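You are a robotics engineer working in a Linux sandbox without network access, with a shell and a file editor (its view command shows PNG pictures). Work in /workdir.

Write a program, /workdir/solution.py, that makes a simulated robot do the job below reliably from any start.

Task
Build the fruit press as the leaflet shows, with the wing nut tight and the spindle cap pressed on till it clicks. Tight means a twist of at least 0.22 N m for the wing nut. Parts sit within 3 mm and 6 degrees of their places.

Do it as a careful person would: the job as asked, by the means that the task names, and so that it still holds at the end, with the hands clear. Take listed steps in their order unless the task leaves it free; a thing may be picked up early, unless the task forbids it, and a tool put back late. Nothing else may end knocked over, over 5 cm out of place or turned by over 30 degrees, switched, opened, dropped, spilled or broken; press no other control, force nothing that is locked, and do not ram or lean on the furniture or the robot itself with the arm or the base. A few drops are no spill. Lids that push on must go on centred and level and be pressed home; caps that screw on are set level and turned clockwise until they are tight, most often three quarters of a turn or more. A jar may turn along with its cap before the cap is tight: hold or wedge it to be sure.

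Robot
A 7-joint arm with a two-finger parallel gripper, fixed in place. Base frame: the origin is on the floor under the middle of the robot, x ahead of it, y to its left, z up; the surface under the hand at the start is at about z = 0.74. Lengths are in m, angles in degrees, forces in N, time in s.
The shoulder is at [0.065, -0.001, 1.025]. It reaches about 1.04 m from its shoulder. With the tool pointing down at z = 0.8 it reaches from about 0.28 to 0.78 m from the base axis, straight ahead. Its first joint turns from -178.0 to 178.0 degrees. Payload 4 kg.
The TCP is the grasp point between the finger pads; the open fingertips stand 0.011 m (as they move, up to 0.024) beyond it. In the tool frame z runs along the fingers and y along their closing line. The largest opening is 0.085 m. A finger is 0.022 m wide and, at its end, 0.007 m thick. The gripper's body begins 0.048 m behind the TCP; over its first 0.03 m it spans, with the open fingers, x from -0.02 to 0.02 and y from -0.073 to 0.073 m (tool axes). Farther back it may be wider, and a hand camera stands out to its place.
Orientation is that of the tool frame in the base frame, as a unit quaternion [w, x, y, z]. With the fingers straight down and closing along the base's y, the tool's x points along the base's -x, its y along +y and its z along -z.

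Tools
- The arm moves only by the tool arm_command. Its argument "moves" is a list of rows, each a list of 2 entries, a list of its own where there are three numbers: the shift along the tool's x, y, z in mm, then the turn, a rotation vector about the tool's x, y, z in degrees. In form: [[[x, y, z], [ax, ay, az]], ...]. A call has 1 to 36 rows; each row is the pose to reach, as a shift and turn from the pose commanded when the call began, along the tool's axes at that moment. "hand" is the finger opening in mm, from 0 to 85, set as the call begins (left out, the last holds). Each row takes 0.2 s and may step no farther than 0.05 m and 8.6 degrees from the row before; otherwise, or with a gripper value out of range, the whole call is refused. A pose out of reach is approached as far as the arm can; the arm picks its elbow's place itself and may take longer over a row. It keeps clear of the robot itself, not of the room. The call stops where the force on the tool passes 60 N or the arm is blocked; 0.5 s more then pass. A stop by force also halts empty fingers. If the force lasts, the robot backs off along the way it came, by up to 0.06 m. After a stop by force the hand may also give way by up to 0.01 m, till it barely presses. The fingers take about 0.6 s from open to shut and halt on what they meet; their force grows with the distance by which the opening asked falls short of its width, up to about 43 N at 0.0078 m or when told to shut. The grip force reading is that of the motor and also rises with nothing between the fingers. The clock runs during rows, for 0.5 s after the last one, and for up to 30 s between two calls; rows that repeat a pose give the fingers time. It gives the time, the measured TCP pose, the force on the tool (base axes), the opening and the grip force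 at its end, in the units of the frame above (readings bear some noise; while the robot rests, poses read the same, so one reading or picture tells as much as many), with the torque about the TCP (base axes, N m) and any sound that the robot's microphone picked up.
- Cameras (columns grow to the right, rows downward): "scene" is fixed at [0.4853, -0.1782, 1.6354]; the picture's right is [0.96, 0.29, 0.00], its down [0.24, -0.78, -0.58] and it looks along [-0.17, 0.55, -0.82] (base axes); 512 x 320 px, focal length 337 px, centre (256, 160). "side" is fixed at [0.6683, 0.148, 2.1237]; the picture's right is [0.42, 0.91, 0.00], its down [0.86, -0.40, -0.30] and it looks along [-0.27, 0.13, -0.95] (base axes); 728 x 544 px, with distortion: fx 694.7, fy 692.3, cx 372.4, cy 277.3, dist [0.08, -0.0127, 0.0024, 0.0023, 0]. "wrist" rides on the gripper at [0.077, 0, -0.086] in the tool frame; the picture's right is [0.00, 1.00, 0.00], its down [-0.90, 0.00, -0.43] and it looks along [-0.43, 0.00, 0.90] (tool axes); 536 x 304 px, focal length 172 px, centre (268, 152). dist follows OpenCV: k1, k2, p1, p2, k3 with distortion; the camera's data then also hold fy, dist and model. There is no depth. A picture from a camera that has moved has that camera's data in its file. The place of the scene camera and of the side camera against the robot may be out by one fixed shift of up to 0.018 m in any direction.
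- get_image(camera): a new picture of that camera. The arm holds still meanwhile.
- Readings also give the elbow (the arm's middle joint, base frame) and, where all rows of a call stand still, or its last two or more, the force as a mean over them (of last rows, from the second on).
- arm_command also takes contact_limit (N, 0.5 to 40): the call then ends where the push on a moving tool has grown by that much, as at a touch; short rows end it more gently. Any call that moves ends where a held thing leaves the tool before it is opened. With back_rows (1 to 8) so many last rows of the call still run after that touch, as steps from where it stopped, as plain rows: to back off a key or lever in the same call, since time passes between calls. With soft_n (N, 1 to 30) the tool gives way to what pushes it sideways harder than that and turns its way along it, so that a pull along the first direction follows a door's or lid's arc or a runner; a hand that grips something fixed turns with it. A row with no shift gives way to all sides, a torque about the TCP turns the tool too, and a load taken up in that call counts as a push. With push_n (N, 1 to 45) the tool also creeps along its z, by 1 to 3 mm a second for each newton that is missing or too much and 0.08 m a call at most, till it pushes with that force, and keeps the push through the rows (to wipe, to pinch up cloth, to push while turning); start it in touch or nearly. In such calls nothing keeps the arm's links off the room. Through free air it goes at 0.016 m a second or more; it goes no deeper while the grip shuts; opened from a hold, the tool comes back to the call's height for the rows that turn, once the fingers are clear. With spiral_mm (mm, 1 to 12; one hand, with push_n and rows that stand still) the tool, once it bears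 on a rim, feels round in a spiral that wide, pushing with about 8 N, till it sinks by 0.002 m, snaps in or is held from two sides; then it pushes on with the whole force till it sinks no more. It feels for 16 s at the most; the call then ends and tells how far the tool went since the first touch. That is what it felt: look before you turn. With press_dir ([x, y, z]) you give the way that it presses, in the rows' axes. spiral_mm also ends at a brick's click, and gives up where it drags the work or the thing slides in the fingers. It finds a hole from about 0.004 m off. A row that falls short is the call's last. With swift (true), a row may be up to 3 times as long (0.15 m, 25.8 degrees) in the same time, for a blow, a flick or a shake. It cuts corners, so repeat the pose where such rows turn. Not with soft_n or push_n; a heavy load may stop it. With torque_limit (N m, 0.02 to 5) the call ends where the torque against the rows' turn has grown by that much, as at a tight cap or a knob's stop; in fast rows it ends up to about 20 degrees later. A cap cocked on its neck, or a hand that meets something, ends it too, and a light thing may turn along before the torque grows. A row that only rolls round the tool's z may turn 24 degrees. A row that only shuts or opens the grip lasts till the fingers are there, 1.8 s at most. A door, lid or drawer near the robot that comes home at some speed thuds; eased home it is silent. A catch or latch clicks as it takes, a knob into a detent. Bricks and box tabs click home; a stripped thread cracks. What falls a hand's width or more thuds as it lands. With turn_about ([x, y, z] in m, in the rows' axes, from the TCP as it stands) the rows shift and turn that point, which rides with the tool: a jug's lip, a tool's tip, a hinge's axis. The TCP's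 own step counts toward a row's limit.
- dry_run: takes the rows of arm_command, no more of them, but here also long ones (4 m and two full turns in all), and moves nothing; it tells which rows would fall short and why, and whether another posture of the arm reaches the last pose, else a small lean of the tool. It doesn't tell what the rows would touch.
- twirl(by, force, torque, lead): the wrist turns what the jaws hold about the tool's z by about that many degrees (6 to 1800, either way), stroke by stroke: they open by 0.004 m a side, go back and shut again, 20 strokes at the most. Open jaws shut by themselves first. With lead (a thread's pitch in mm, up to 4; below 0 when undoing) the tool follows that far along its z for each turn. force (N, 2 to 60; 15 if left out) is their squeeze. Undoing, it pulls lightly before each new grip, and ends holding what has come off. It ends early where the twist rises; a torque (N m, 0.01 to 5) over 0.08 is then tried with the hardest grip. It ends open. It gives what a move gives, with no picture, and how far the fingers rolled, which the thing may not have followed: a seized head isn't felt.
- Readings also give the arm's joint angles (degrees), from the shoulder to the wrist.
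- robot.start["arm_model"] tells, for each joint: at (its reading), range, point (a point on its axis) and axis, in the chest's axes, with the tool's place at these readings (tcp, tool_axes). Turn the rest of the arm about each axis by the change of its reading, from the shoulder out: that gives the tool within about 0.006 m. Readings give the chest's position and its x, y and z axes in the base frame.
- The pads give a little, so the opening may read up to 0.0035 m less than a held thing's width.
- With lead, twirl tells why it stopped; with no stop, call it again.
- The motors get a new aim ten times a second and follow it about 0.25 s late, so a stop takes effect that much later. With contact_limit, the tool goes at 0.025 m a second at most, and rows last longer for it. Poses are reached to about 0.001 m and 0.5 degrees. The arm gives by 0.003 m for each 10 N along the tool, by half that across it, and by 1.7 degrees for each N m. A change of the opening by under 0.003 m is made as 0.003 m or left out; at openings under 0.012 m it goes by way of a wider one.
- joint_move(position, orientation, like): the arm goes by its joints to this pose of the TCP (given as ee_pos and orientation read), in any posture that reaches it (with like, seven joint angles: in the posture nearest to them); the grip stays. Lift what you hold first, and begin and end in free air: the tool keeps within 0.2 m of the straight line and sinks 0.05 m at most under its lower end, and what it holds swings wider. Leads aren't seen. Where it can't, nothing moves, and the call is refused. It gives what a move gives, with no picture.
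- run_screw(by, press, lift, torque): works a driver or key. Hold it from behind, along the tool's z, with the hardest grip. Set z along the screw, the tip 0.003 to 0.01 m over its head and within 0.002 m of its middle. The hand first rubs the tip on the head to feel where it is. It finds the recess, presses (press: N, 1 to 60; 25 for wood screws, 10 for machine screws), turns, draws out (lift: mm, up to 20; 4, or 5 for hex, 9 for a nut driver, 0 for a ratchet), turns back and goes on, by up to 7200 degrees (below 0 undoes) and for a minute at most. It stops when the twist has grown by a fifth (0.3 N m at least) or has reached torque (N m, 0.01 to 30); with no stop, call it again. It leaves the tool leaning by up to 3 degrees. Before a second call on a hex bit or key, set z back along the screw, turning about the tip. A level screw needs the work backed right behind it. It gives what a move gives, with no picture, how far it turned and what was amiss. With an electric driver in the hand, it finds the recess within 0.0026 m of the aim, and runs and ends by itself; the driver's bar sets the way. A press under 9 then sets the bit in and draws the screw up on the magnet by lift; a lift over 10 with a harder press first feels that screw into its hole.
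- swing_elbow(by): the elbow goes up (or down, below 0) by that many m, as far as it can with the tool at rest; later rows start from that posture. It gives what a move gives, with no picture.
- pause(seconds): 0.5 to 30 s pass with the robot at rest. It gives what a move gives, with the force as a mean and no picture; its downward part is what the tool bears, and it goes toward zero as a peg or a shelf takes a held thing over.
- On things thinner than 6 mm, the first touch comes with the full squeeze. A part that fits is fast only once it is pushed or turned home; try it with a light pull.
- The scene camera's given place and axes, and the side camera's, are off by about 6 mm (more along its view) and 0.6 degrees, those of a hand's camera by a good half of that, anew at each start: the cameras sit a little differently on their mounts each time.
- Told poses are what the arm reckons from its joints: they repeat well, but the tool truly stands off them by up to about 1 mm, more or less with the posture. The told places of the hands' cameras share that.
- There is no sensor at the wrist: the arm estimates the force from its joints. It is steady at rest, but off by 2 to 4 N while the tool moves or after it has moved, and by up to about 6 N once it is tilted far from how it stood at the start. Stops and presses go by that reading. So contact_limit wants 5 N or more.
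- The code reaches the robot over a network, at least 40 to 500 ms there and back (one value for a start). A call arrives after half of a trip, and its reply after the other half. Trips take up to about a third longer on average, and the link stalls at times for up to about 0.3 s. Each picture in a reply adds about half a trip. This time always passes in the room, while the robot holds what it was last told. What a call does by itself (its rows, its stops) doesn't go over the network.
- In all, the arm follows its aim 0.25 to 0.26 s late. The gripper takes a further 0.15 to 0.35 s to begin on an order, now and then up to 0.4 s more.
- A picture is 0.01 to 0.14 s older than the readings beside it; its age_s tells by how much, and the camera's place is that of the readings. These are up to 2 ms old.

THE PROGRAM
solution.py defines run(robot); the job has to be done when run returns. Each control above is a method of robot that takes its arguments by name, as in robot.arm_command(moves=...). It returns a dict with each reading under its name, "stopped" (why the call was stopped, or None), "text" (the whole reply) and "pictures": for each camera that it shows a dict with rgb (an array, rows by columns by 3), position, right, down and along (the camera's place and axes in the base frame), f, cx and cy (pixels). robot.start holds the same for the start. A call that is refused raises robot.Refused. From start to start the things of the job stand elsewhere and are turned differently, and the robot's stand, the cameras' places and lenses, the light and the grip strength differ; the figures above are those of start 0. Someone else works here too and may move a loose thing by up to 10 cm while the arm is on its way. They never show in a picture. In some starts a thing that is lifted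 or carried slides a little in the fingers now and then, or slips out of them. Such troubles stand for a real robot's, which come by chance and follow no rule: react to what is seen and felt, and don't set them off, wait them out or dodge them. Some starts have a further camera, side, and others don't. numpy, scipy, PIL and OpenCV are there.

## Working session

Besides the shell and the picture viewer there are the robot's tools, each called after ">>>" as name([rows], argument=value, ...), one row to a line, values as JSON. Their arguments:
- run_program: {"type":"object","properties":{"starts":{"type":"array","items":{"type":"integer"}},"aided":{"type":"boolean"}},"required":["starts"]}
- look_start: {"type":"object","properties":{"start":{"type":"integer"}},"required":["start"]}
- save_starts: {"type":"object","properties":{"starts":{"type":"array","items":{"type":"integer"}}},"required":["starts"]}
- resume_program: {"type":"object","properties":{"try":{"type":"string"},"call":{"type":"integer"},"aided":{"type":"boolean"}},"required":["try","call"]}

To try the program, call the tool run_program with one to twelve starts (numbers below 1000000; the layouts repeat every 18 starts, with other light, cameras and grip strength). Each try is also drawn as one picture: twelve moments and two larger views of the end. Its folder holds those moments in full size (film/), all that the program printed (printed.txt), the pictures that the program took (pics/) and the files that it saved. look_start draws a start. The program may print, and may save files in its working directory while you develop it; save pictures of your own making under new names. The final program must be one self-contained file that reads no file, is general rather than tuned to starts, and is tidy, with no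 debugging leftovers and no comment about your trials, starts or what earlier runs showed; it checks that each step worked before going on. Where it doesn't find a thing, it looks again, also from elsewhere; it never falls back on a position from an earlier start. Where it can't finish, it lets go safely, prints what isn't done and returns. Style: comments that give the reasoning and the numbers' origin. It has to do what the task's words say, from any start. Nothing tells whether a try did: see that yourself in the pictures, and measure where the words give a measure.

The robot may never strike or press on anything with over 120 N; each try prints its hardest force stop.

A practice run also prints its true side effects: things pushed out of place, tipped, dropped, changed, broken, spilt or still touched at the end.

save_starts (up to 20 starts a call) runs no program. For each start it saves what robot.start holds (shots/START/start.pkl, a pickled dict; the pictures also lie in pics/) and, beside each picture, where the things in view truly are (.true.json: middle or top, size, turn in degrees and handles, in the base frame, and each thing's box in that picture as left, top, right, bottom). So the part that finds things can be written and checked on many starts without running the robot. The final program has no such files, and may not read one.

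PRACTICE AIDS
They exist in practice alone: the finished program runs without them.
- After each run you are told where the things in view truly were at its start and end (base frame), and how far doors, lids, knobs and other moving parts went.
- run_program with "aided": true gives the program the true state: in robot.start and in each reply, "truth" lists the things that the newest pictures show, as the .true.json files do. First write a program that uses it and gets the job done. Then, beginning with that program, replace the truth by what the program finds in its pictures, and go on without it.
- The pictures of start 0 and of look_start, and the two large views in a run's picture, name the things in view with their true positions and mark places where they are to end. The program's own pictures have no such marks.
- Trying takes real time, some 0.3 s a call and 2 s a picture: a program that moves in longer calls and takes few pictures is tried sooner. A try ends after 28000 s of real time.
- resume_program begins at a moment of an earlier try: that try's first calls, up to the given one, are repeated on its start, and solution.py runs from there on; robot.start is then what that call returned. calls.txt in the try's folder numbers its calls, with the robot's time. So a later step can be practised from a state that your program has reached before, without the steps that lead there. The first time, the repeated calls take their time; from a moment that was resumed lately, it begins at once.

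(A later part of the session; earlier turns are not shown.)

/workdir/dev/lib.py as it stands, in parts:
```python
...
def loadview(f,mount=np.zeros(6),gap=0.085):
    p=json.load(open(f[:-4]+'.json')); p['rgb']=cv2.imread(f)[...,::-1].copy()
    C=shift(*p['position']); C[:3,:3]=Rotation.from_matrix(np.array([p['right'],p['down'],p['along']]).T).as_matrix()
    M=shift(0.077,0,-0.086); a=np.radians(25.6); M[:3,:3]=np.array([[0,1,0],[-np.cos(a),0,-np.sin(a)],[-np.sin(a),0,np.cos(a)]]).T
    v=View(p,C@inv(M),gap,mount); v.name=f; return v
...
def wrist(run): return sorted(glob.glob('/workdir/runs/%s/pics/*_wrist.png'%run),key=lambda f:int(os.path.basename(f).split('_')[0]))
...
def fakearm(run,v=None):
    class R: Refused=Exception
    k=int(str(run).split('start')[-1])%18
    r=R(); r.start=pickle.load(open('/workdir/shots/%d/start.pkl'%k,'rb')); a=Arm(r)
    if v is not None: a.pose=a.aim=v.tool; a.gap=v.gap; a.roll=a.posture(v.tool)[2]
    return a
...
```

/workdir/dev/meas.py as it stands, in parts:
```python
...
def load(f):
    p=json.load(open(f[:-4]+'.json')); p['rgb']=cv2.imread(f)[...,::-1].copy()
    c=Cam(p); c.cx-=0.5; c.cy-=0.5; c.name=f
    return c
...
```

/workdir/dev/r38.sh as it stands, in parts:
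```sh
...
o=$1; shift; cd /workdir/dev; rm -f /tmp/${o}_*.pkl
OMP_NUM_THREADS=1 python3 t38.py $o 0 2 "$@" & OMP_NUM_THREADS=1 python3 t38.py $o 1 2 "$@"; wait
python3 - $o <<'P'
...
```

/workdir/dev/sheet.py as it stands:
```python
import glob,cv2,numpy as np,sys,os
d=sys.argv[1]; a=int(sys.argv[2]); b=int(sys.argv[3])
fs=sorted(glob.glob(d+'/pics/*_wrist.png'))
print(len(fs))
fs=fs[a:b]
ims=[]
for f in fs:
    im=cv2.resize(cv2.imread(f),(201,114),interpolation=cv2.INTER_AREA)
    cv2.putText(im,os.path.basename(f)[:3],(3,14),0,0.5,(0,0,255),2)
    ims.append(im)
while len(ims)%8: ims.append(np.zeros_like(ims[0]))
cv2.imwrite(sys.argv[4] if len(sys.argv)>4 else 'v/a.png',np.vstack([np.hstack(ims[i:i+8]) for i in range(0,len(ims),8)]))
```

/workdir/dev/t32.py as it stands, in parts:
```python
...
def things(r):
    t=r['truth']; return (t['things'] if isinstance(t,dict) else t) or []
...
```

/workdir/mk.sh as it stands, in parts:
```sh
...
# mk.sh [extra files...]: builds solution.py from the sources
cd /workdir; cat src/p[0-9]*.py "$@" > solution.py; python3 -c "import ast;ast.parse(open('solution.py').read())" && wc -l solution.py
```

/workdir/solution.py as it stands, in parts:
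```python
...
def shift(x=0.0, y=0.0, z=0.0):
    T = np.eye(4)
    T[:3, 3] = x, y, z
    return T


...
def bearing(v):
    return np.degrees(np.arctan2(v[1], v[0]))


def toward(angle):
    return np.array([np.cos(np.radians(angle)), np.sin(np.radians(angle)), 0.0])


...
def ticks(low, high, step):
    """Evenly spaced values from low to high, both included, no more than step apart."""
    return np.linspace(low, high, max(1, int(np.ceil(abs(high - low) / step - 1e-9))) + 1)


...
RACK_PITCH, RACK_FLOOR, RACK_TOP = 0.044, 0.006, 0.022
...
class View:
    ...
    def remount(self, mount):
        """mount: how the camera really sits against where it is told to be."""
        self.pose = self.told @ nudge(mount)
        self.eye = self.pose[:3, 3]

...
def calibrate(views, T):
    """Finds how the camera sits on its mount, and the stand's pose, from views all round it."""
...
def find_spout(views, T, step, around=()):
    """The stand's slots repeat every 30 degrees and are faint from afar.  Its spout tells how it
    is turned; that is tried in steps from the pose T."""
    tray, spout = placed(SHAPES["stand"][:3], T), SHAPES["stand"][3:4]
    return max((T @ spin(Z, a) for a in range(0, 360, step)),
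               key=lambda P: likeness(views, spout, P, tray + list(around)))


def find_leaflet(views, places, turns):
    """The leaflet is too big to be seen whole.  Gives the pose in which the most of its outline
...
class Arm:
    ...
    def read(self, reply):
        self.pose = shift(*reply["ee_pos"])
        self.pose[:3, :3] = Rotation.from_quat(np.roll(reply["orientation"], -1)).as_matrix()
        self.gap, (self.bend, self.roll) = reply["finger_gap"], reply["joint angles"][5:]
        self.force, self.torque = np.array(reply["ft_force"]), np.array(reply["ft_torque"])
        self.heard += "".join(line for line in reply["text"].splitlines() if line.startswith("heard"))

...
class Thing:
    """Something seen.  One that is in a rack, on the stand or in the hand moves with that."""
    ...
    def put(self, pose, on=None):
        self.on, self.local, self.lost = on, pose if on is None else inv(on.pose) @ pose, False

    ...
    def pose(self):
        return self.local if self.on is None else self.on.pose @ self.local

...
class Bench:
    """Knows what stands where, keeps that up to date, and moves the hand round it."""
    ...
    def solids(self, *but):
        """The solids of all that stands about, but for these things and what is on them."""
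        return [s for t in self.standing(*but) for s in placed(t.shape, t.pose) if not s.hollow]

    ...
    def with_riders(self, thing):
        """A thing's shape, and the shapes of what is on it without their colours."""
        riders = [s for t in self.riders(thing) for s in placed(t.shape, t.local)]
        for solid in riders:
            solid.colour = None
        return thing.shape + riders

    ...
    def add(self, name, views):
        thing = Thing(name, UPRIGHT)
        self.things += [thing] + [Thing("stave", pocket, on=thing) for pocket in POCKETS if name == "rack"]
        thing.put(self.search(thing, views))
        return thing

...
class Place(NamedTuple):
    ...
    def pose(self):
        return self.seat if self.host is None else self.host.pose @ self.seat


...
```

View /workdir/v/a.png

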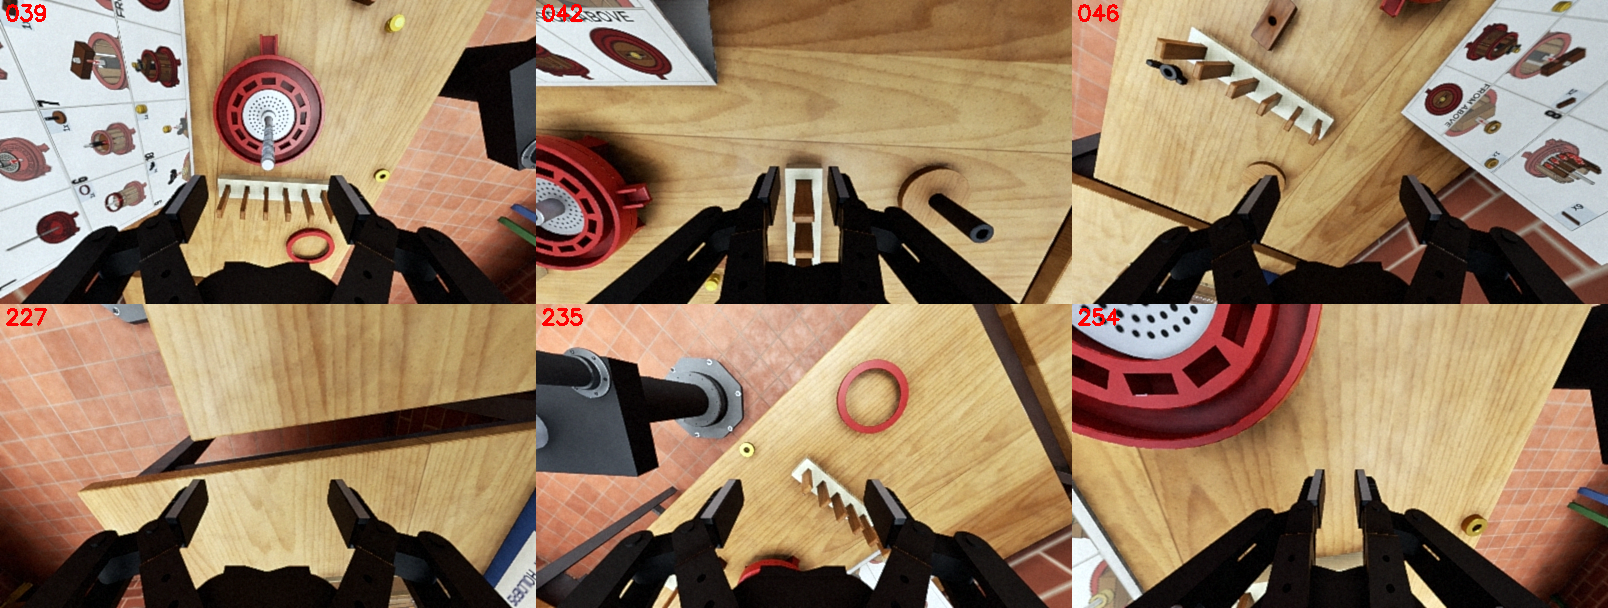

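```bash
cd /workdir; sed -n 1205,1560p solution.py
```

```text
class Bench:
    """Knows what stands where, keeps that up to date, and moves the hand round it."""

    FOUND = 0.49   # things score 0.55 or more; look-alikes, such as ruddy shadows, up to 0.47

    def __init__(self, arm):
        self.arm, self.things, self.stand, self.knocks = arm, [], None, 0
        self.ground = np.zeros((0, 3))   # points known to be over the bench

    def named(self, name):
        return [t for t in self.things if t.name == name]

    def riders(self, host):
        return [t for t in self.things if t.on is host]

    @property
    def held(self):
        return next(iter(self.riders(self.arm)), None)

    def standing(self, *but):
        return [t for t in self.things
                if t not in but and t.on not in but + (self.arm,) and not (t.lost and t.name in PARTS)]

    def lost_hosts(self):
        return [t for t in self.things if t.lost and t.name not in PARTS]

    def has_plate(self):
        return any(t.name == "plate" for t in self.riders(self.stand))

    def solids(self, *but):
        """The solids of all that stands about, but for these things and what is on them."""
        return [s for t in self.standing(*but) for s in placed(t.shape, t.pose) if not s.hollow]

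    def relief(self, *but):
        return Relief(self.standing(*but), self.ground)

    def shows(self, thing, view):
        """Whether other things leave enough of a thing in sight to fit it."""
        return hidden(thing.skin(0.01), view.eye, self.solids(thing)).mean() < 0.6

    def with_riders(self, thing):
        """A thing's shape, and the shapes of what is on it without their colours."""
        riders = [s for t in self.riders(thing) for s in placed(t.shape, t.local)]
        for solid in riders:
            solid.colour = None
        return thing.shape + riders

    def sockets(self, but):
        """The pockets and slots in which no other stave stands: what they are in, and where."""
        pockets = [(rack, pocket) for rack in self.named("rack") for pocket in POCKETS]
        return [(host, seat) for host, seat in pockets + [(self.stand, slot) for slot in SLOTS]
                if all(t is but or apart(t.local, seat) > 0.008 for t in self.riders(host))]

    # Moving

    def envelope(self, opening):
        """Points in the tool frame on what the hand holds, and on the hand as it is and at that opening."""
        gap, part = self.arm.gap, self.held
        load = [carry(part.local, skin_of(part.name, 0.005))] if part else []
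        return np.vstack(hand_skin(gap, gap if opening is None else opening) + load)

    def route(self, goal, bow, points, relief):
        """Poses from over the hand to over goal that clear everything.  An empty hand stays up.
        A part goes as low as it can, so that it would not fall far.  It does not climb beside
        the stand, though, where it would be hard to pick up."""
        way = self.arm.across(self.arm.aim, goal, bow)
        ends, k = (way[0][2, 3], goal[2, 3]), np.arange(len(way))
        heights = np.full(len(way), max(ends))
        least = heights * (not self.held or bool(self.lost_hosts()))
        least[[0, -1]] = np.maximum(least[0], ends)
        slopes = 0.03 * (abs(k[:, None] - k) - 1).clip(0)
        beside = [bool(self.held) and norm((P - self.stand.pose)[:2, 3]) < 0.15 for P in way]
        for _ in range(3):   # height and lean depend on each other
            poses = [self.arm.in_reach(raised(P, height - P[2, 3])) for P, height in zip(way, heights)]
            needs = np.maximum(heights + [relief.lack(carry(P, points)) for P in poses], least)
            needs[beside] = needs[beside].max(initial=0)
            heights = (needs - slopes).max(1)
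        return [self.arm.in_reach(raised(P, height - P[2, 3])) for P, height in zip(way, heights)]

    def move(self, goal, opening=None):
        """Straight up, across, and straight down to goal.  A part goes round things, not over them."""
        arm, part, relief = self.arm, self.held, self.relief()
        if not part and (arm.bend < 5 or arm.short > 0.02):
            arm.unwind()
        points = self.envelope(opening)

        def risk(way):
            places = np.array([carry(P @ part.local, middle_of(part.name)) for P in way])
            lengths = norm(np.diff(places, axis=0), axis=1) + 0.003
            return lengths @ (1 + (places[:, 2] - BENCH) / 0.1 + 2 * relief.harm[relief.index(places)])[1:]

        bows = [(0, 0, 0)] + [reach * toward(a) for reach in (0.05, 0.1) for a in range(0, 360, 45) if part]
        ways = [self.route(goal, bow, points, relief) for bow in bows]
        way, rows = min(ways, key=risk) if part else ways[0], [arm.aim]
        legs = [[raised(arm.aim, z) for z in ticks(0, way[0][2, 3] - arm.aim[2, 3], 0.01)],
                [P for A, B in zip(way, way[1:]) for P in straight(A, B, 0.012)],
                [raised(goal, z) for z in ticks(way[-1][2, 3] - goal[2, 3], 0, 0.01)]]
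        for leg in legs:
            leg = [arm.in_reach(P) for P in leg]
            if apart(rows[-1], leg[-1]) > 0.001 or norm(turn_between(rows[-1], leg[-1])) > 0.1:
                rows += thinned(rows[-1], leg) + leg[-1:]   # the repeat keeps the arm from cutting the corner
            if opening and opening > arm.gap + 0.01 and len(rows) > 1 and relief.lack(carry(arm.aim, points)) > 0.01:
                self.go(rows[1:])   # the fingers open only once they are out from between things
                rows = [arm.aim]
        self.go(rows[1:] or rows, opening)

    def go(self, rows, opening=None):
        if self.arm.send(rows, opening):
            self.knocks += 1
            raise (Missed if self.knocks < 3 else Stuck)("the arm ran into something")

    def look(self, T, floor=BENCH):
        """A picture from the pose T, or from as much higher as keeps the hand off things and over the height floor."""
        opening = None if self.held else 0.085
        relief, points = self.relief(), self.envelope(opening)
        while relief.lack(hand := carry(self.arm.in_reach(T), points)) > 0 or hand[:, 2].min() < floor:
            T = raised(T, 0.01)
        self.move(T, opening)
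        return self.arm.look()

    def look_from(self, eye, heading):
        """A picture of the bench below the point eye."""
        T = hand_at((0, 0, 0), heading, -8)
        return self.look(shift(*(eye - carry(T, CAMERA))) @ T)

    def look_round(self, point, rise, back, floor):
        """Pictures of a point from four sides, from rise above it and back from it."""
        rolls = sorted((135, 45, -45, -135), reverse=self.arm.roll > 0)
        headings = np.add(rolls, self.arm.azimuth(shift(*point)) - 180)
        return [self.look(hand_at(point + rise * Z - back * toward(a), a), floor) for a in headings]

    def look_over_stand(self):
        return self.look_round(carry(self.stand.pose, SPINDLE_TOP * Z), 0.035, 0, BENCH)

    # Finding everything at the start

    def sweep(self, radius=0.6):
        """Pictures of all the bench within reach.  They are widest across the camera's heading."""
        azimuths = [5, 27, 49, 71, 93][::1 if bearing(self.arm.pose[:3, 3]) < 49 else -1]
        return [self.look_from(radius * toward(a) + 1.11 * Z, a - 90) for a in azimuths]

    def places(self, step, but=None):
        """Places within reach that nothing known covers."""
        places = grid(ticks(-0.3, 1.0, step), ticks(-0.3, 1.0, step), [BENCH])
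        places = places[(abs(norm(places[:, :2], axis=1) - 0.65) < 0.35) & (abs(bearing(places.T) - 50) < 65)]
        return places[~hidden(places + 0.001 * Z, 100 * Z, self.solids(*[but] * bool(but)))]

    def likeliest(self, thing, views):
        """The best pose for a thing that stands upright on the bench, and its score."""
        shape, around = self.with_riders(thing), self.solids(thing)
        turns = [bearing(thing.pose[:3, 0])] if thing.name == "stand" else None   # its spout is found later
        poses = spot(views, shape, self.places(0.004, thing), around, turns)
        if thing.lost:   # the basket blurs where the stand's colour is, but a push leaves it about where expected
            poses += [thing.pose]
        if thing.name == "rack":   # its colour hardly tells where along its length it is
            slides = ticks(-0.07, 0.07, 0.002), ticks(-0.006, 0.006, 0.002), 0, 0, 0, ticks(-3, 3, 1)
            poses += [align(views, shape, T, variants(T, T, *slides), around) for T in poses[:3]]
        if thing.name == "block":   # a ruddy shadow beside it hides how it is turned
            poses += [T @ spin(Z, a) for T in poses for a in range(30, 180, 30)]
        return max((settle(views, shape, T, around) for T in poses), key=lambda f: f[1], default=(None, 0))

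    def search(self, thing, views):
        """The pose of such a thing.  If the views don't show it clearly, more are taken, nearer
        and farther out.  In the end less will do, as it is looked at again before it is touched."""
        for radius, least in ((None, self.FOUND), (0.5, self.FOUND), (0.7, 0.35)):
            if radius:
                views += self.sweep(radius)
            T, score = self.likeliest(thing, views)
            if score > least:
                return find_spout(views, T, 3, self.solids(thing)) if thing.name == "stand" else T
        raise Stuck(f"the {thing.name} is nowhere to be seen")

    def add(self, name, views):
        thing = Thing(name, UPRIGHT)
        self.things += [thing] + [Thing("stave", pocket, on=thing) for pocket in POCKETS if name == "rack"]
        thing.put(self.search(thing, views))
        return thing

    def survey(self):
        """Finds everything, and how the camera sits on its mount."""
        for _ in range(3):
            self.things, views = [], self.sweep()
            self.stand = self.add("stand", views)
            views += self.look_over_stand()
            near = [v for v in views if norm((v.eye - self.stand.pose[:3, 3])[:2]) < 0.35]
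            mount, T, share = calibrate(near, self.stand.pose)
            if share > 0.75:   # 0.95 is usual
                break
        else:
            raise Stuck("the pictures of the stand don't agree")
        self.arm.mount = mount
        for view in views:
            view.remount(mount)
        self.stand.put(find_spout(views, T, 30))
        # The leaflet stands behind the stand and faces the robot.
        facing, places = bearing(T[:3, 3]), self.places(0.012)
        places = places[norm(places - T[:3, 3] - 0.3 * toward(facing), axis=1) < 0.22]
        self.things.append(Thing("leaflet", find_leaflet(views, places, facing + ticks(-30, 30, 3))))
        # Big things first: they hide the small ones, and rule out look-alikes.
        for name in ("hoop", "rack", "rack", "disc", "plate", "block", "nut", "cap", "collar"):
            self.add(name, views)
        self.ground = np.vstack([t.skin(0.02) for t in self.things])

    # Keeping up

    def fit_seated(self, name, views, T, around):
        """Fits a part that is about at its seat T, allowing for the play that it has there."""
        shape = SHAPES[name]
        if name != "stave":
            # A block or nut may be turned any way, and its edges alone are easily taken for others.
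            turned, fits = not is_round(shape, UPRIGHT), []
            for P in (T @ spin(Z, a) for a in (range(-80, 100, 20) if turned else [0])):
                tries = variants(P, P, 0, 0, ticks(0, 0.015, 0.003), 0, 0, ticks(-10, 10, 2) if turned else 0)
                fits.append(refit(views, shape, P, tries, (0.001, 0.001, 0.001, 0.5, 0.5, 3), around, P))
            return max(fits, key=lambda f: f[1] + likeness(views, shape, f[0], around))
        foot = T @ shift(z=0.007)
        tries = variants(T, foot, 0, 0, 0, ticks(-6, 6, 1), ticks(-10, 10, 1), 0)
        return refit(views, shape, T, tries, (0.0005, 0.0005, 0, 1, 1, 0.5), around, foot)

    def follow(self, thing, views):
        """Refits a thing that should be about where it was.  Tells whether it is."""
        T, shape, around = thing.pose, self.with_riders(thing), self.solids(thing)
        if self.held:
            around += placed(self.held.shape, self.held.pose)
        if thing.on:
            # Among its neighbours a part may be told by its edges or by its colour, seldom by both.
            # An empty seat matches at most 0.63 of the edges, and has a likeness under 0.05.
            T, share = self.fit_seated(thing.name, views, T, around)
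            score = max(share - 0.25, likeness(views, shape, T, around) + 0.28)
            if tilt_of(T) < 1.5:   # then its weight stands it upright
                T = about(T[:3, 3], spin(tipping(T[:3, 2], Z))) @ T
        elif thing.name in ("stand", "rack"):
            T, score = refit(views, shape, T, nearby(T, 0.008, 4), (0.0015, 0.0015, 0, 0, 0, 1), around)
            score += 0.1   # many of their edges lie in the dark between staves
        else:
            T, score = settle(views, shape, T, around, 0.004)
            score += 0.2 * bool(thing.finds)   # one that has fallen may lie in shadow or among others
        if score > 0.45:
            thing.put(T, thing.on)
        return score > 0.45

    def guesses(self, part, views, near, reach, hunches=()):
        """Where a part may be, best first: a score, the pose, and what it sits in or on."""
        known, found = self.solids(part), []
        evidence = Evidence(views, part.name, known, near, reach)
        for score, T in evidence.poses(hunches):
            on_spindle = norm((T - self.stand.pose)[:2, 3]) < 0.004 and abs(T[2, 2]) > 0.98
            # Where an earlier search ended, the part could not be taken, so it may not be there at all.
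            doubt = 0.1 * sum(norm(carry(T, middle_of(part.name)) - middle) < 0.004 for middle in part.finds)
            if norm(T[:2, 3]) < 1:   # the hand gets no farther
                found.append((score - doubt, T, self.stand if on_spindle else None))
        for host, seat in self.sockets(part) if part.name == "stave" else [(self.stand, shift(z=PARTS[part.name].low))]:
            if norm((carry(host.pose, seat[:3, 3]) - near)[:2]) < reach:
                T, share = self.fit_seated(part.name, views, host.pose @ seat, known)
                found.append((evidence.judge(T, share, seated=True), T, host))
        # No grip will try out a part that seems to be in its seat, so that has to be clear.
        return sorted((guess for guess in found if guess[2] is None or guess[0] > self.FOUND), key=first, reverse=True)

    def find_host(self, host):
        """Finds the stand or a rack that has been moved with all that is on it."""
        T = self.search(host, self.sweep())
        reversed_rack = host.name == "rack" and T[:3, 0] @ host.pose[:3, 0] < 0   # it looks the same both ways
        host.put(T @ spin(Z, 180 * reversed_rack))
        if host is self.stand:   # from afar, the basket may have hidden its spout
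            views, basket = self.look_over_stand(), [s for t in self.riders(host) for s in placed(t.shape, t.pose)]
            self.follow(host, views)
            host.put(find_spout(views, host.pose, 2, self.solids(host) + basket))
            self.follow(host, views)

    def sightings(self, part, near):
        """Looks for a part round a point, and then closely at the two likeliest places."""
        near, tried = np.r_[near[:2], BENCH], []
        views = self.look_round(near, 0.24, 0.06, BENCH + SPINDLE_TOP + 0.03)
        for thing in self.standing():   # the fall may have shoved other things
            movable = thing.name == "block" or thing.name != "leaflet" and thing.on is not self.stand
            gone = movable and norm((thing.middle - near)[:2]) < 0.2 and not self.follow(thing, views)
            if gone and thing is self.stand:   # the hand must know where the spindle is
                self.find_host(thing)
        for score, T, _ in self.guesses(part, views, near, 0.24):
            middle, top = carry(T, middle_of(part.name)), carry(T, skin_of(part.name))[:, 2].max()
            if score > 0.2 and len(tried) < 2 and all(norm(middle - other) > 0.05 for other in tried):
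                tried.append(middle)
                yield from self.guesses(part, self.look_round(middle, 0.11, 0.03, top + 0.04), middle, 0.09, [T])[:1]

    def find_part(self, part):
        """Finds a part that has fallen or been moved: first round where it was, then everywhere.
        If nothing is clearly it, the likeliest sighting is taken, and the grip will tell."""
        areas = [part.middle, self.stand.middle] + [0.6 * toward(a) for a in (20, 45, 70, 90, 0)]
        best = 0.3, None, None
        for sighting in (s for near in areas for s in self.sightings(part, near)):
            best = max(best, sighting, key=first)
            if best[0] > self.FOUND:
                break
        _, T, host = best
        if T is None:   # with the plate in, little of the basket's inside shows
            raise (Buried if self.has_plate() else Stuck)(f"the {part.name} is nowhere to be seen")
        part.put(max((T @ flip for flip in PARTS[part.name].flips), key=lambda P: P[2, 2]), host)
        part.finds.append(part.middle)
# ------------------------------------------------------------------------------- choosing grips

class Hold(NamedTuple):
    """A way to grip a part."""
    tool: np.ndarray   # the hand's pose in the part's frame
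    width: float
    opening: float
    cost: float


def hold_at(width, tip, pitch, heading=0, wider=0.024, cost=0.0):
    """The grip in which the middle of the fingertips' end comes to lie at tip."""
    return Hold(hand_at(tip, heading, pitch) @ shift(z=-fingertip(width)), width, width + wider, cost)


def axial_holds(width, low, pitches, cost=0.0):
    """Grips across a part's axis, with the pads' lowest corner at the height low."""
    return [hold_at(width, (0.014 * sin, 0, low + 0.011 * abs(sin)), p, cost=cost * abs(p))
            for p, sin in zip(pitches, np.sin(np.radians(pitches)))]


def stave_holds():
    """The staves stand under 6 mm apart on the inside, so the pads keep to their outer 7 mm.
    The steep pitches, with the hand outside the basket, suit a stave that lies on the bench."""
    return [hold_at(0.022, (0.011 * np.cos(np.radians(p)) - 0.002 + max(0, 0.0002 * p), 0, 0.081),
                    p * side, 90 - 90 * side, wider=0.014, cost=0.06 * abs(p))
            for side in (1, -1) for p in (-65, -55, -45, -24, -18, -14, -10, -5, 0, 5, 10, 14, 18, 24)]


def hoop_holds():
    """The hoop is wider than the hand opens, so it is taken by its wall."""
    pitches = (-28, -20, -10, 0, 10, 20, 28)
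    return [hold_at(0.016, (0.008 * sin, y, 0.004 + 0.011 * abs(sin)), p, wider=0.02, cost=0.01 * abs(p))
            for y in (-0.0605, 0.0605) for p, sin in zip(pitches, np.sin(np.radians(pitches)))]


def pinches(width, *points, heading=0):
    """Grips from all round a closing line through each point.  Where there is no room for the
    middle of the pads, their end or a corner has to do."""
    pads = [(0, 0.009, 0), (0, 0.004, 1),
            (0.007, 0.004, 1.5), (-0.007, 0.004, 1.5), (0.008, 0.0025, 2.5), (-0.008, 0.0025, 2.5)]
    opening = min(width + 0.012, 0.085)
    return [Hold(hand_at(point, heading, pitch) @ shift(side, 0, depth - fingertip(width)), width, opening, cost)
            for point in points for pitch in range(-180, 180, 10) for side, depth, cost in pads]


def on_axis(*heights):
    return [height * Z for height in heights]


def either_end(name):
    return UPRIGHT, about(middle_of(name), UPSIDE_DOWN)


ANY_WAY, BOTH_WAYS = np.arange(0, 360, 15), (0, 180)
```

```bash
cd /workdir; nproc; cat runs/064_start9029/pics/042_wrist.json; echo; python3 - <<'E'
import json,numpy as np
j=json.load(open('runs/064_start9029/pics/042_wrist.json'))
R=np.c_[j['right'],j['down'],j['along']]
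C=np.c_[[0,1,0],[-.9,0,-.43],[-.43,0,.9]]
Rt=R@np.linalg.inv(C); tcp=np.array(j['position'])-Rt@[.077,0,-.086]
z=Rt[:,2]; print('tcp',tcp.round(3),'grip point at z=0.83',(tcp+z*(0.83-tcp[2])/z[2]).round(3),'true end stave 0.605 0.405; one pocket beyond 0.635 0.438')
E
cat dev/lib.py | head -60; grep -n -E "^POCKETS|^class View|def look\(self\)" solution.py; sed -n "$(grep -n '^class View' solution.py | cut -d: -f1),+32p" solution.py; sed -n "$(grep -n 'def look(self):' solution.py | cut -d: -f1),+10p" solution.py
```

```text
2
{"position": [0.6807, 0.4878, 0.9829], "right": [0.7385, -0.6743, 0.0017], "down": [-0.6496, -0.7107, 0.2704], "along": [-0.1812, -0.2008, -0.9628], "f": 172.4, "cx": 268.0, "cy": 152.0, "age_s": 0.031}
tcp [0.639 0.442 0.885] grip point at z=0.83 [0.646 0.449 0.83 ] true end stave 0.605 0.405; one pocket beyond 0.635 0.438
import sys,glob,json,time,pickle,os
import numpy as np, cv2
for f in sorted(glob.glob(os.environ.get('SRC','/workdir/src')+'/p[0-9]*.py')): exec(compile(open(f).read(),f,'exec'),globals())
np.set_printoptions(suppress=True,linewidth=200,precision=4)
CAM_IN_TOOL=None
def loadview(f,mount=np.zeros(6),gap=0.085):
    p=json.load(open(f[:-4]+'.json')); p['rgb']=cv2.imread(f)[...,::-1].copy()
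    C=shift(*p['position']); C[:3,:3]=Rotation.from_matrix(np.array([p['right'],p['down'],p['along']]).T).as_matrix()
    M=shift(0.077,0,-0.086); a=np.radians(25.6); M[:3,:3]=np.array([[0,1,0],[-np.cos(a),0,-np.sin(a)],[-np.sin(a),0,np.cos(a)]]).T
    v=View(p,C@inv(M),gap,mount); v.name=f; return v
def truth(k):
    out={}
    for cam in('side','scene','wrist'):
        for t in json.load(open('/workdir/shots/%d/pics/000_%s.true.json'%(k%18,cam)))['things']:
            n={'press stand':'stand','drain disc':'disc','pressing plate':'plate','basket hoop':'hoop','pressing block':'block','thrust collar':'collar','oak stave':'stave'}[t['name']]
            T=shift(t['centre'][0],t['centre'][1],t['foot_top_z'][0])@spin(Z,t['yaw']+(90 if n=='stave' else 0))
            if n=='stand': T=T@shift(0,0.013,0)
            if not any(apart(T,o)<0.005 for o in out.setdefault(n,[])): out[n].append(T)
    return out
def draw(v,P,k=4,pad=12,col=(0,255,0),gamma=0.8,P2=None):
    uv=v.project(P); x0,y0=np.maximum(uv.min(0)-pad,0).astype(int); x1,y1=(uv.max(0)+pad).astype(int)
    im=cv2.resize((255*(v.rgb[y0:y1,x0:x1,::-1]/255.)**gamma).astype(np.uint8),None,fx=k,fy=k,interpolation=cv2.INTER_CUBIC)
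    for u,w in (uv-[x0,y0]+.5)*k-.5: cv2.circle(im,(int(round(u)),int(round(w))),1,col,-1)
    if P2 is not None:
        for u,w in (v.project(P2)-[x0,y0]+.5)*k-.5: cv2.circle(im,(int(round(u)),int(round(w))),1,(255,0,0),-1)
    return im
def drawfit(v,shape,T,around=(),size=400,text=''):
    P=v.edges(placed(shape,T),list(around))[0]
    if len(P)<2: return np.zeros((size,size,3),np.uint8)
    uv=v.project(P); k=size/((uv.max(0)-uv.min(0)).max()+24)
    im=draw(v,P,k); cv2.putText(im,text,(2,14),0,0.5,(255,255,0),1); return im
def sheet(ims,cols,size=400,name='a'):
    out=[]
    for im in ims:
        s=size/max(im.shape[:2])
        if abs(s-1)>0.02: im=cv2.resize(im,None,fx=s,fy=s,interpolation=cv2.INTER_AREA if s<1 else cv2.INTER_CUBIC)
        o=np.zeros((size,size,3),np.uint8); im=im[:size,:size]; o[:im.shape[0],:im.shape[1]]=im; out.append(o)
    while len(out)%cols: out.append(np.zeros_like(out[0]))
    cv2.imwrite('/workdir/v/%s.png'%name,np.vstack([np.hstack(out[i:i+cols]) for i in range(0,len(out),cols)]))
def wrist(run): return sorted(glob.glob('/workdir/runs/%s/pics/*_wrist.png'%run),key=lambda f:int(os.path.basename(f).split('_')[0]))
def recs(run): return {r['n']:r for r in pickle.load(open('/workdir/runs/%s/rec.pkl'%run,'rb'))}
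def replay(run,n,R=None):
    R=R or recs(run); r=R[n]; f=wrist(run)[-len(R):][list(R).index(n)]
    p=json.load(open(f[:-4]+'.json')); p['rgb']=cv2.imread(f)[...,::-1].copy()
    later=[x['mount'] for x in R.values() if x['mount'].any()]
    v=View(p,r['tool'],r['gap'],later[0] if later else r['mount']); v.name=f; v.truth=r['truth']
    b=Bench(fakearm(run,v)); b.things=[Thing(t[0],t[1]) for t in r['things']]
    for t,x in zip(b.things,r['things']):
        if x[2] is not None: t.put(x[1],b.things[x[2]])
        if x[3]: t.put(x[1],b.arm)
        if t.name=='stand': b.stand=t
    b.ground=np.vstack([carry(t[1],skin_of(t[0],0.02)) for t in next(x for x in R.values() if len(x['things'])>20)['things']]) if any(len(x['things'])>20 for x in R.values()) else b.ground
    return v,b
def fakearm(run,v=None):
    class R: Refused=Exception
    k=int(str(run).split('start')[-1])%18
    r=R(); r.start=pickle.load(open('/workdir/shots/%d/start.pkl'%k,'rb')); a=Arm(r)
    if v is not None: a.pose=a.aim=v.tool; a.gap=v.gap; a.roll=a.posture(v.tool)[2]
    return a
def overlay(v,b,k=2,box=None,gamma=0.8):
281:POCKETS = [shift((k - 2.5) * RACK_PITCH, 0, RACK_FLOOR) for k in range(6)]
442:class View:
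1115:    def look(self):
class View:
    """One picture of the wrist camera, with where the camera and the hand were."""

    def __init__(self, picture, tool, gap, mount):
        self.rgb, self.tool, self.gap = np.asarray(picture["rgb"]), tool, gap
        self.told = shift(*picture["position"])
        axes = np.array([picture[k] for k in ("right", "down", "along")], float).T
        self.told[:3, :3] = Rotation.from_matrix(axes).as_matrix()
        self.focal = np.array([picture["f"], picture.get("fy", picture["f"])])
        self.centre = np.array([picture["cx"], picture["cy"]]) - 0.5   # told from the pixel's corner
        self.linear = ((self.rgb / 255.0) ** 2.2).astype(np.float32)   # edges blur evenly in linear light
        self.colours, self.kept = colour_maps(self.rgb, int(0.12 * picture["f"] / (self.told[2, 3] - BENCH))), {}
        self.hand = placed(hand_in_view(gap), tool)
        self.remount(mount)
        self.clear = cv2.erode(self.free_of(self.hand), np.ones((9, 9)), borderValue=0)

    def remount(self, mount):
        """mount: how the camera really sits against where it is told to be."""
        self.pose = self.told @ nudge(mount)
        self.eye = self.pose[:3, 3]

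    def project(self, points):
        q = (points - self.eye) @ self.pose[:3, :3]
        return self.focal * q[..., :2] / np.maximum(q[..., 2:], 1e-3) + self.centre

    def rays(self, uv):
        return np.c_[(uv - self.centre) / self.focal, np.ones(len(uv))] @ self.pose[:3, :3].T

    def free_of(self, solids):
        """1 for the pixels outside the solids' outlines, 0 for those inside."""
        free = np.ones(self.rgb.shape[:2], np.float32)
        for solid in solids:
            corners = solid.surface(0.05)
    def look(self):
        reply = self.robot.get_image(camera="wrist")
        return View(reply["pictures"]["wrist"], self.pose, self.gap, self.mount)


# ---------------------------------------------------------------------------- what stands where

class Thing:
    """Something seen.  One that is in a rack, on the stand or in the hand moves with that."""

    def __init__(self, name, pose, on=None):
```

```bash
cd /workdir; cat > dev/rk.py <<'E'
import os,sys
os.environ['OMP_NUM_THREADS']=os.environ['OPENBLAS_NUM_THREADS']='1'
exec(open('/workdir/dev/lib.py').read())
cv2.setNumThreads(1)
run=sys.argv[1]; t0=time.time()
fs=wrist(run)[1:10]; views=[loadview(f) for f in fs]
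b=Bench(fakearm(run)); b.sweep=lambda *a: (print('resweep'),[])[1]
b.stand=b.add('stand',views[:5])
near=[v for v in views if norm((v.eye-b.stand.pose[:3,3])[:2])<0.35]
mount,T,share=calibrate(near,b.stand.pose)
for v in views: v.remount(mount)
b.stand.put(find_spout(views,T,30))
facing,places=bearing(T[:3,3]),b.places(0.012)
places=places[norm(places-T[:3,3]-0.3*toward(facing),axis=1)<0.22]
b.things.append(Thing('leaflet',find_leaflet(views,places,facing+ticks(-30,30,3))))
b.add('hoop',views); print('t',time.time()-t0)
_settle=settle
def settle(*a,**k):
    T,s=_settle(*a,**k); print('   cand',T[:2,3].round(3),round(bearing(T[:3,0]),1),round(s,3)); return T,s
for _ in range(2):
    r=b.add('rack',views); print('rack',r.pose[:2,3],time.time()-t0)
    sh,ar=r.shape,b.solids(r)
    sh=b.with_riders(r)
    for d in (-1,1): settle(views,sh,r.pose@shift(d*RACK_PITCH),ar)
E
timeout 100 python3 dev/rk.py 064_start9029; sed -n "$(grep -n '^def settle' solution.py | cut -d: -f1),+16p" solution.py;  sed -n "$(grep -n '^def spot' solution.py | cut -d: -f1),+28p" solution.py
```

```text
t 4.002124547958374
   cand [0.561 0.356] 47.7 0.667
   cand [0.19  0.698] 51.9 0.824
   cand [0.244 0.767] 51.8 0.598
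   cand [0.495 0.284] 47.6 0.414
   cand [0.62  0.421] 47.7 0.526
   cand [0.238 0.506] 52.9 0.207
   cand [0.146 0.481] 160.5 0.229
   cand [0.29  0.843] 57.4 0.368
   cand [0.531 0.324] 47.7 0.76
   cand [0.19  0.698] 51.9 0.824
   cand [0.217 0.733] 51.9 0.673
rack [0.1896 0.698 ] 15.527382612228394
   cand [0.162 0.663] 51.9 0.675
   cand [0.217 0.733] 51.9 0.673
   cand [0.561 0.356] 47.7 0.667
   cand [0.495 0.284] 47.6 0.414
   cand [0.62  0.421] 47.7 0.526
   cand [0.238 0.506] 52.9 0.207
   cand [0.146 0.481] 160.5 0.229
   cand [0.481 0.045] 44.9 0.119
   cand [-0.031  0.448] 39.6 0.108
   cand [0.526 0.151] 66.4 -0.006
   cand [0.531 0.324] 47.7 0.76
   cand [0.531 0.324] 47.7 0.761
   cand [0.59  0.389] 47.7 0.602
rack [0.531  0.3237] 27.47887110710144
   cand [0.501 0.291] 47.7 0.622
   cand [0.561 0.356] 47.7 0.667
def settle(views, shape, T, around=(), reach=0.006):
    """Refines the rough pose of a thing on the bench.  Gives the pose and a score: the mean of
    how well its edges and its colours match."""
    size, middle = max(s.bound + norm(s.at[:2, 3]) for s in shape), (T @ shape[0].at)[:3, 3]
    turn = 0 if is_round(shape, T) else min(15, np.degrees(4 * reach / size))
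    T = align(views, shape, T, nearby(T, reach, turn, middle), around)
    T, share = fit(views, shape, T, (0.004, 0.004, 0, 0, 0, 4 * bool(turn)), around, shift(*middle))
    return T, (share + likeness(views, shape, T, around)) / 2


def find_spout(views, T, step, around=()):
    """The stand's slots repeat every 30 degrees and are faint from afar.  Its spout tells how it
    is turned; that is tried in steps from the pose T."""
    tray, spout = placed(SHAPES["stand"][:3], T), SHAPES["stand"][3:4]
    return max((T @ spin(Z, a) for a in range(0, 360, step)),
               key=lambda P: likeness(views, spout, P, tray + list(around)))

def spot(views, shape, places, known, turns=None):
    """The eight likeliest poses of an upright thing among places on the bench, by its colour alone."""
    solids = painted(shape)
    colour, size = solids[0].colour, max(s.bound + norm(s.at[:2, 3]) for s in solids)
    step = max(0.003, size / 14)
    inside = np.vstack([s.surface(step) for s in solids])
    inside = inside[~hidden(inside, 10 * Z, solids)]
    level = np.median(inside[:, 2])
    beside = grid(*[ticks(-size - 0.02, size + 0.02, step)] * 2, [level])
    away = KDTree(np.vstack([s.surface(0.002) for s in solids])[:, :2]).query(beside[:, :2])[0]
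    beside = beside[(away > 0.005) & (away < 0.007 + step)]
    inside, beside = (p[np.random.default_rng(0).permutation(len(p))[:60]] for p in (inside, beside))
    maps = [view.probe_map(colour, known) for view in views]

    def score(places, angle, n):
        total, weights = np.zeros(len(places)), np.zeros(len(places))
        for view, probes in zip(views, maps):
            on, off = (sample(probes, view.project(carry(spin(Z, angle), p[:n]) + places[:, None])).mean(1)
                       for p in (inside, beside))
            sight = view.eye - places
            weight = ramp(on[:, 2], 0.5, 0.9) * (sight[:, 2] / norm(sight, axis=1)) ** 4   # steep views hide least
            on, off = on / (on[:, 2:] + 1e-6), off / (off[:, 2:] + 1e-6)
            total += weight * (on[:, 0] * (0.6 + 0.4 * off[:, 1]) - 0.7 * off[:, 0])
            weights += weight
        return total / (weights + 0.03)

    if turns is None and not is_round(shape, UPRIGHT):
        turns = steps(0, 180, np.degrees(0.007 / size))
        middles = [sample(cv2.blur(m[..., 0], (5, 5)), v.project(places + level * Z)) for v, m in zip(views, maps)]
```

```bash
cd /workdir; python3 - <<'E'
import glob
f=[f for f in glob.glob('src/p[0-9]*.py') if 'def likeliest' in open(f).read()][0]
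s=open(f).read()
old='''        return max((settle(views, shape, T, around) for T in poses), key=lambda f: f[1], default=(None, 0))
'''
new='''        fits = sorted((settle(views, shape, T, around) for T in poses), key=lambda f: -f[1])
        if thing.name == "rack" and fits:   # one pocket off, five of its six staves would still match
            fits += [settle(views, shape, fits[0][0] @ shift(way * RACK_PITCH), around) for way in (-1, 1)]
        return max(fits, key=lambda f: f[1], default=(None, 0))
'''
assert s.count(old)==1
open(f,'w').write(s.replace(old,new))
E
sed -i '/^    sh,ar=/,$d' dev/rk.py
(timeout 60 python3 dev/rk.py 064_start9029 | grep -E "^rack|resweep" > /tmp/a.txt &  timeout 60 python3 dev/rk.py 064_start9027 | grep -E "^rack|resweep" > /tmp/b.txt; wait); cat /tmp/a.txt /tmp/b.txt
for d in runs/063_* runs/064_*; do echo $(basename $d) $(stat -c %y $d/solution.py | cut -c12-19) $(stat -c %y $d/pics/000_wrist.png | cut -c12-19) $(stat -c %y $d/film.png | cut -c12-19); done
```

```text
rack [0.1896 0.698 ] 16.380752086639404
rack [0.531  0.3237] 28.394468069076538
rack [0.5426 0.2156] 13.977408647537231
rack [0.2234 0.6205] 22.671910047531128
063_start9012 00:29:38 00:00:00 00:00:00
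063_start9013 00:29:58 00:00:00 00:00:00
063_start9014 00:29:59 00:00:00 00:00:00
063_start9015 00:30:16 00:00:00 00:00:00
063_start9016 00:29:56 00:00:00 00:00:00
063_start9017 00:30:17 00:00:00 00:00:00
063_start9018 00:30:00 00:00:00 00:00:00
063_start9019 00:29:37 00:00:00 00:00:00
063_start9020 00:29:39 00:00:00 00:00:00
063_start9021 00:29:38 00:00:00 00:00:00
063_start9022 00:30:19 00:00:00 00:00:00
063_start9023 00:30:18 00:00:00 00:00:00
064_start9024 00:47:45 00:00:00 00:00:00
064_start9025 00:48:05 00:00:00 00:00:00
064_start9026 00:48:06 00:00:00 00:00:00
064_start9027 00:47:45 00:00:00 00:00:00
064_start9028 00:47:46 00:00:00 00:00:00
064_start9029 00:47:27 00:00:00 00:00:00
064_start9030 00:47:46 00:00:00 00:00:00
064_start9031 00:48:04 00:00:00 00:00:00
064_start9032 00:48:03 00:00:00 00:00:00
064_start9033 00:47:26 00:00:00 00:00:00
064_start9034 00:47:27 00:00:00 00:00:00
064_start9035 00:47:27 00:00:00 00:00:00
```

```bash
cd /workdir; cp -r src dev/src_rack_untested; cp dev/src_063/p*.py src/; cat src/p[0-9]*.py | md5sum; md5sum solution.py runs/064_start9035/solution.py runs/063_start9012/solution.py; grep -n -E "open\(|pickle|truth|import " solution.py; for p in 9025:a 9026:b 9027:c 9028:d 9035:e 9033:f; do python3 dev/sheet.py runs/064_start${p%:*} 0 1000 v/${p#*:}.png; done
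```

```text
be9d25a844ef38ddf3fb459e0cfe6b1b  -
be9d25a844ef38ddf3fb459e0cfe6b1b  solution.py
be9d25a844ef38ddf3fb459e0cfe6b1b  runs/064_start9035/solution.py
be9d25a844ef38ddf3fb459e0cfe6b1b  runs/063_start9012/solution.py
15:import contextlib
16:import copy
17:import functools
18:from typing import NamedTuple
20:import cv2
21:import numpy as np
22:from numpy.linalg import inv, norm
23:from scipy.ndimage import distance_transform_edt
24:from scipy.optimize import linear_sum_assignment
25:from scipy.spatial import KDTree
26:from scipy.spatial.transform import Rotation
89
82
81
79
78
77
```

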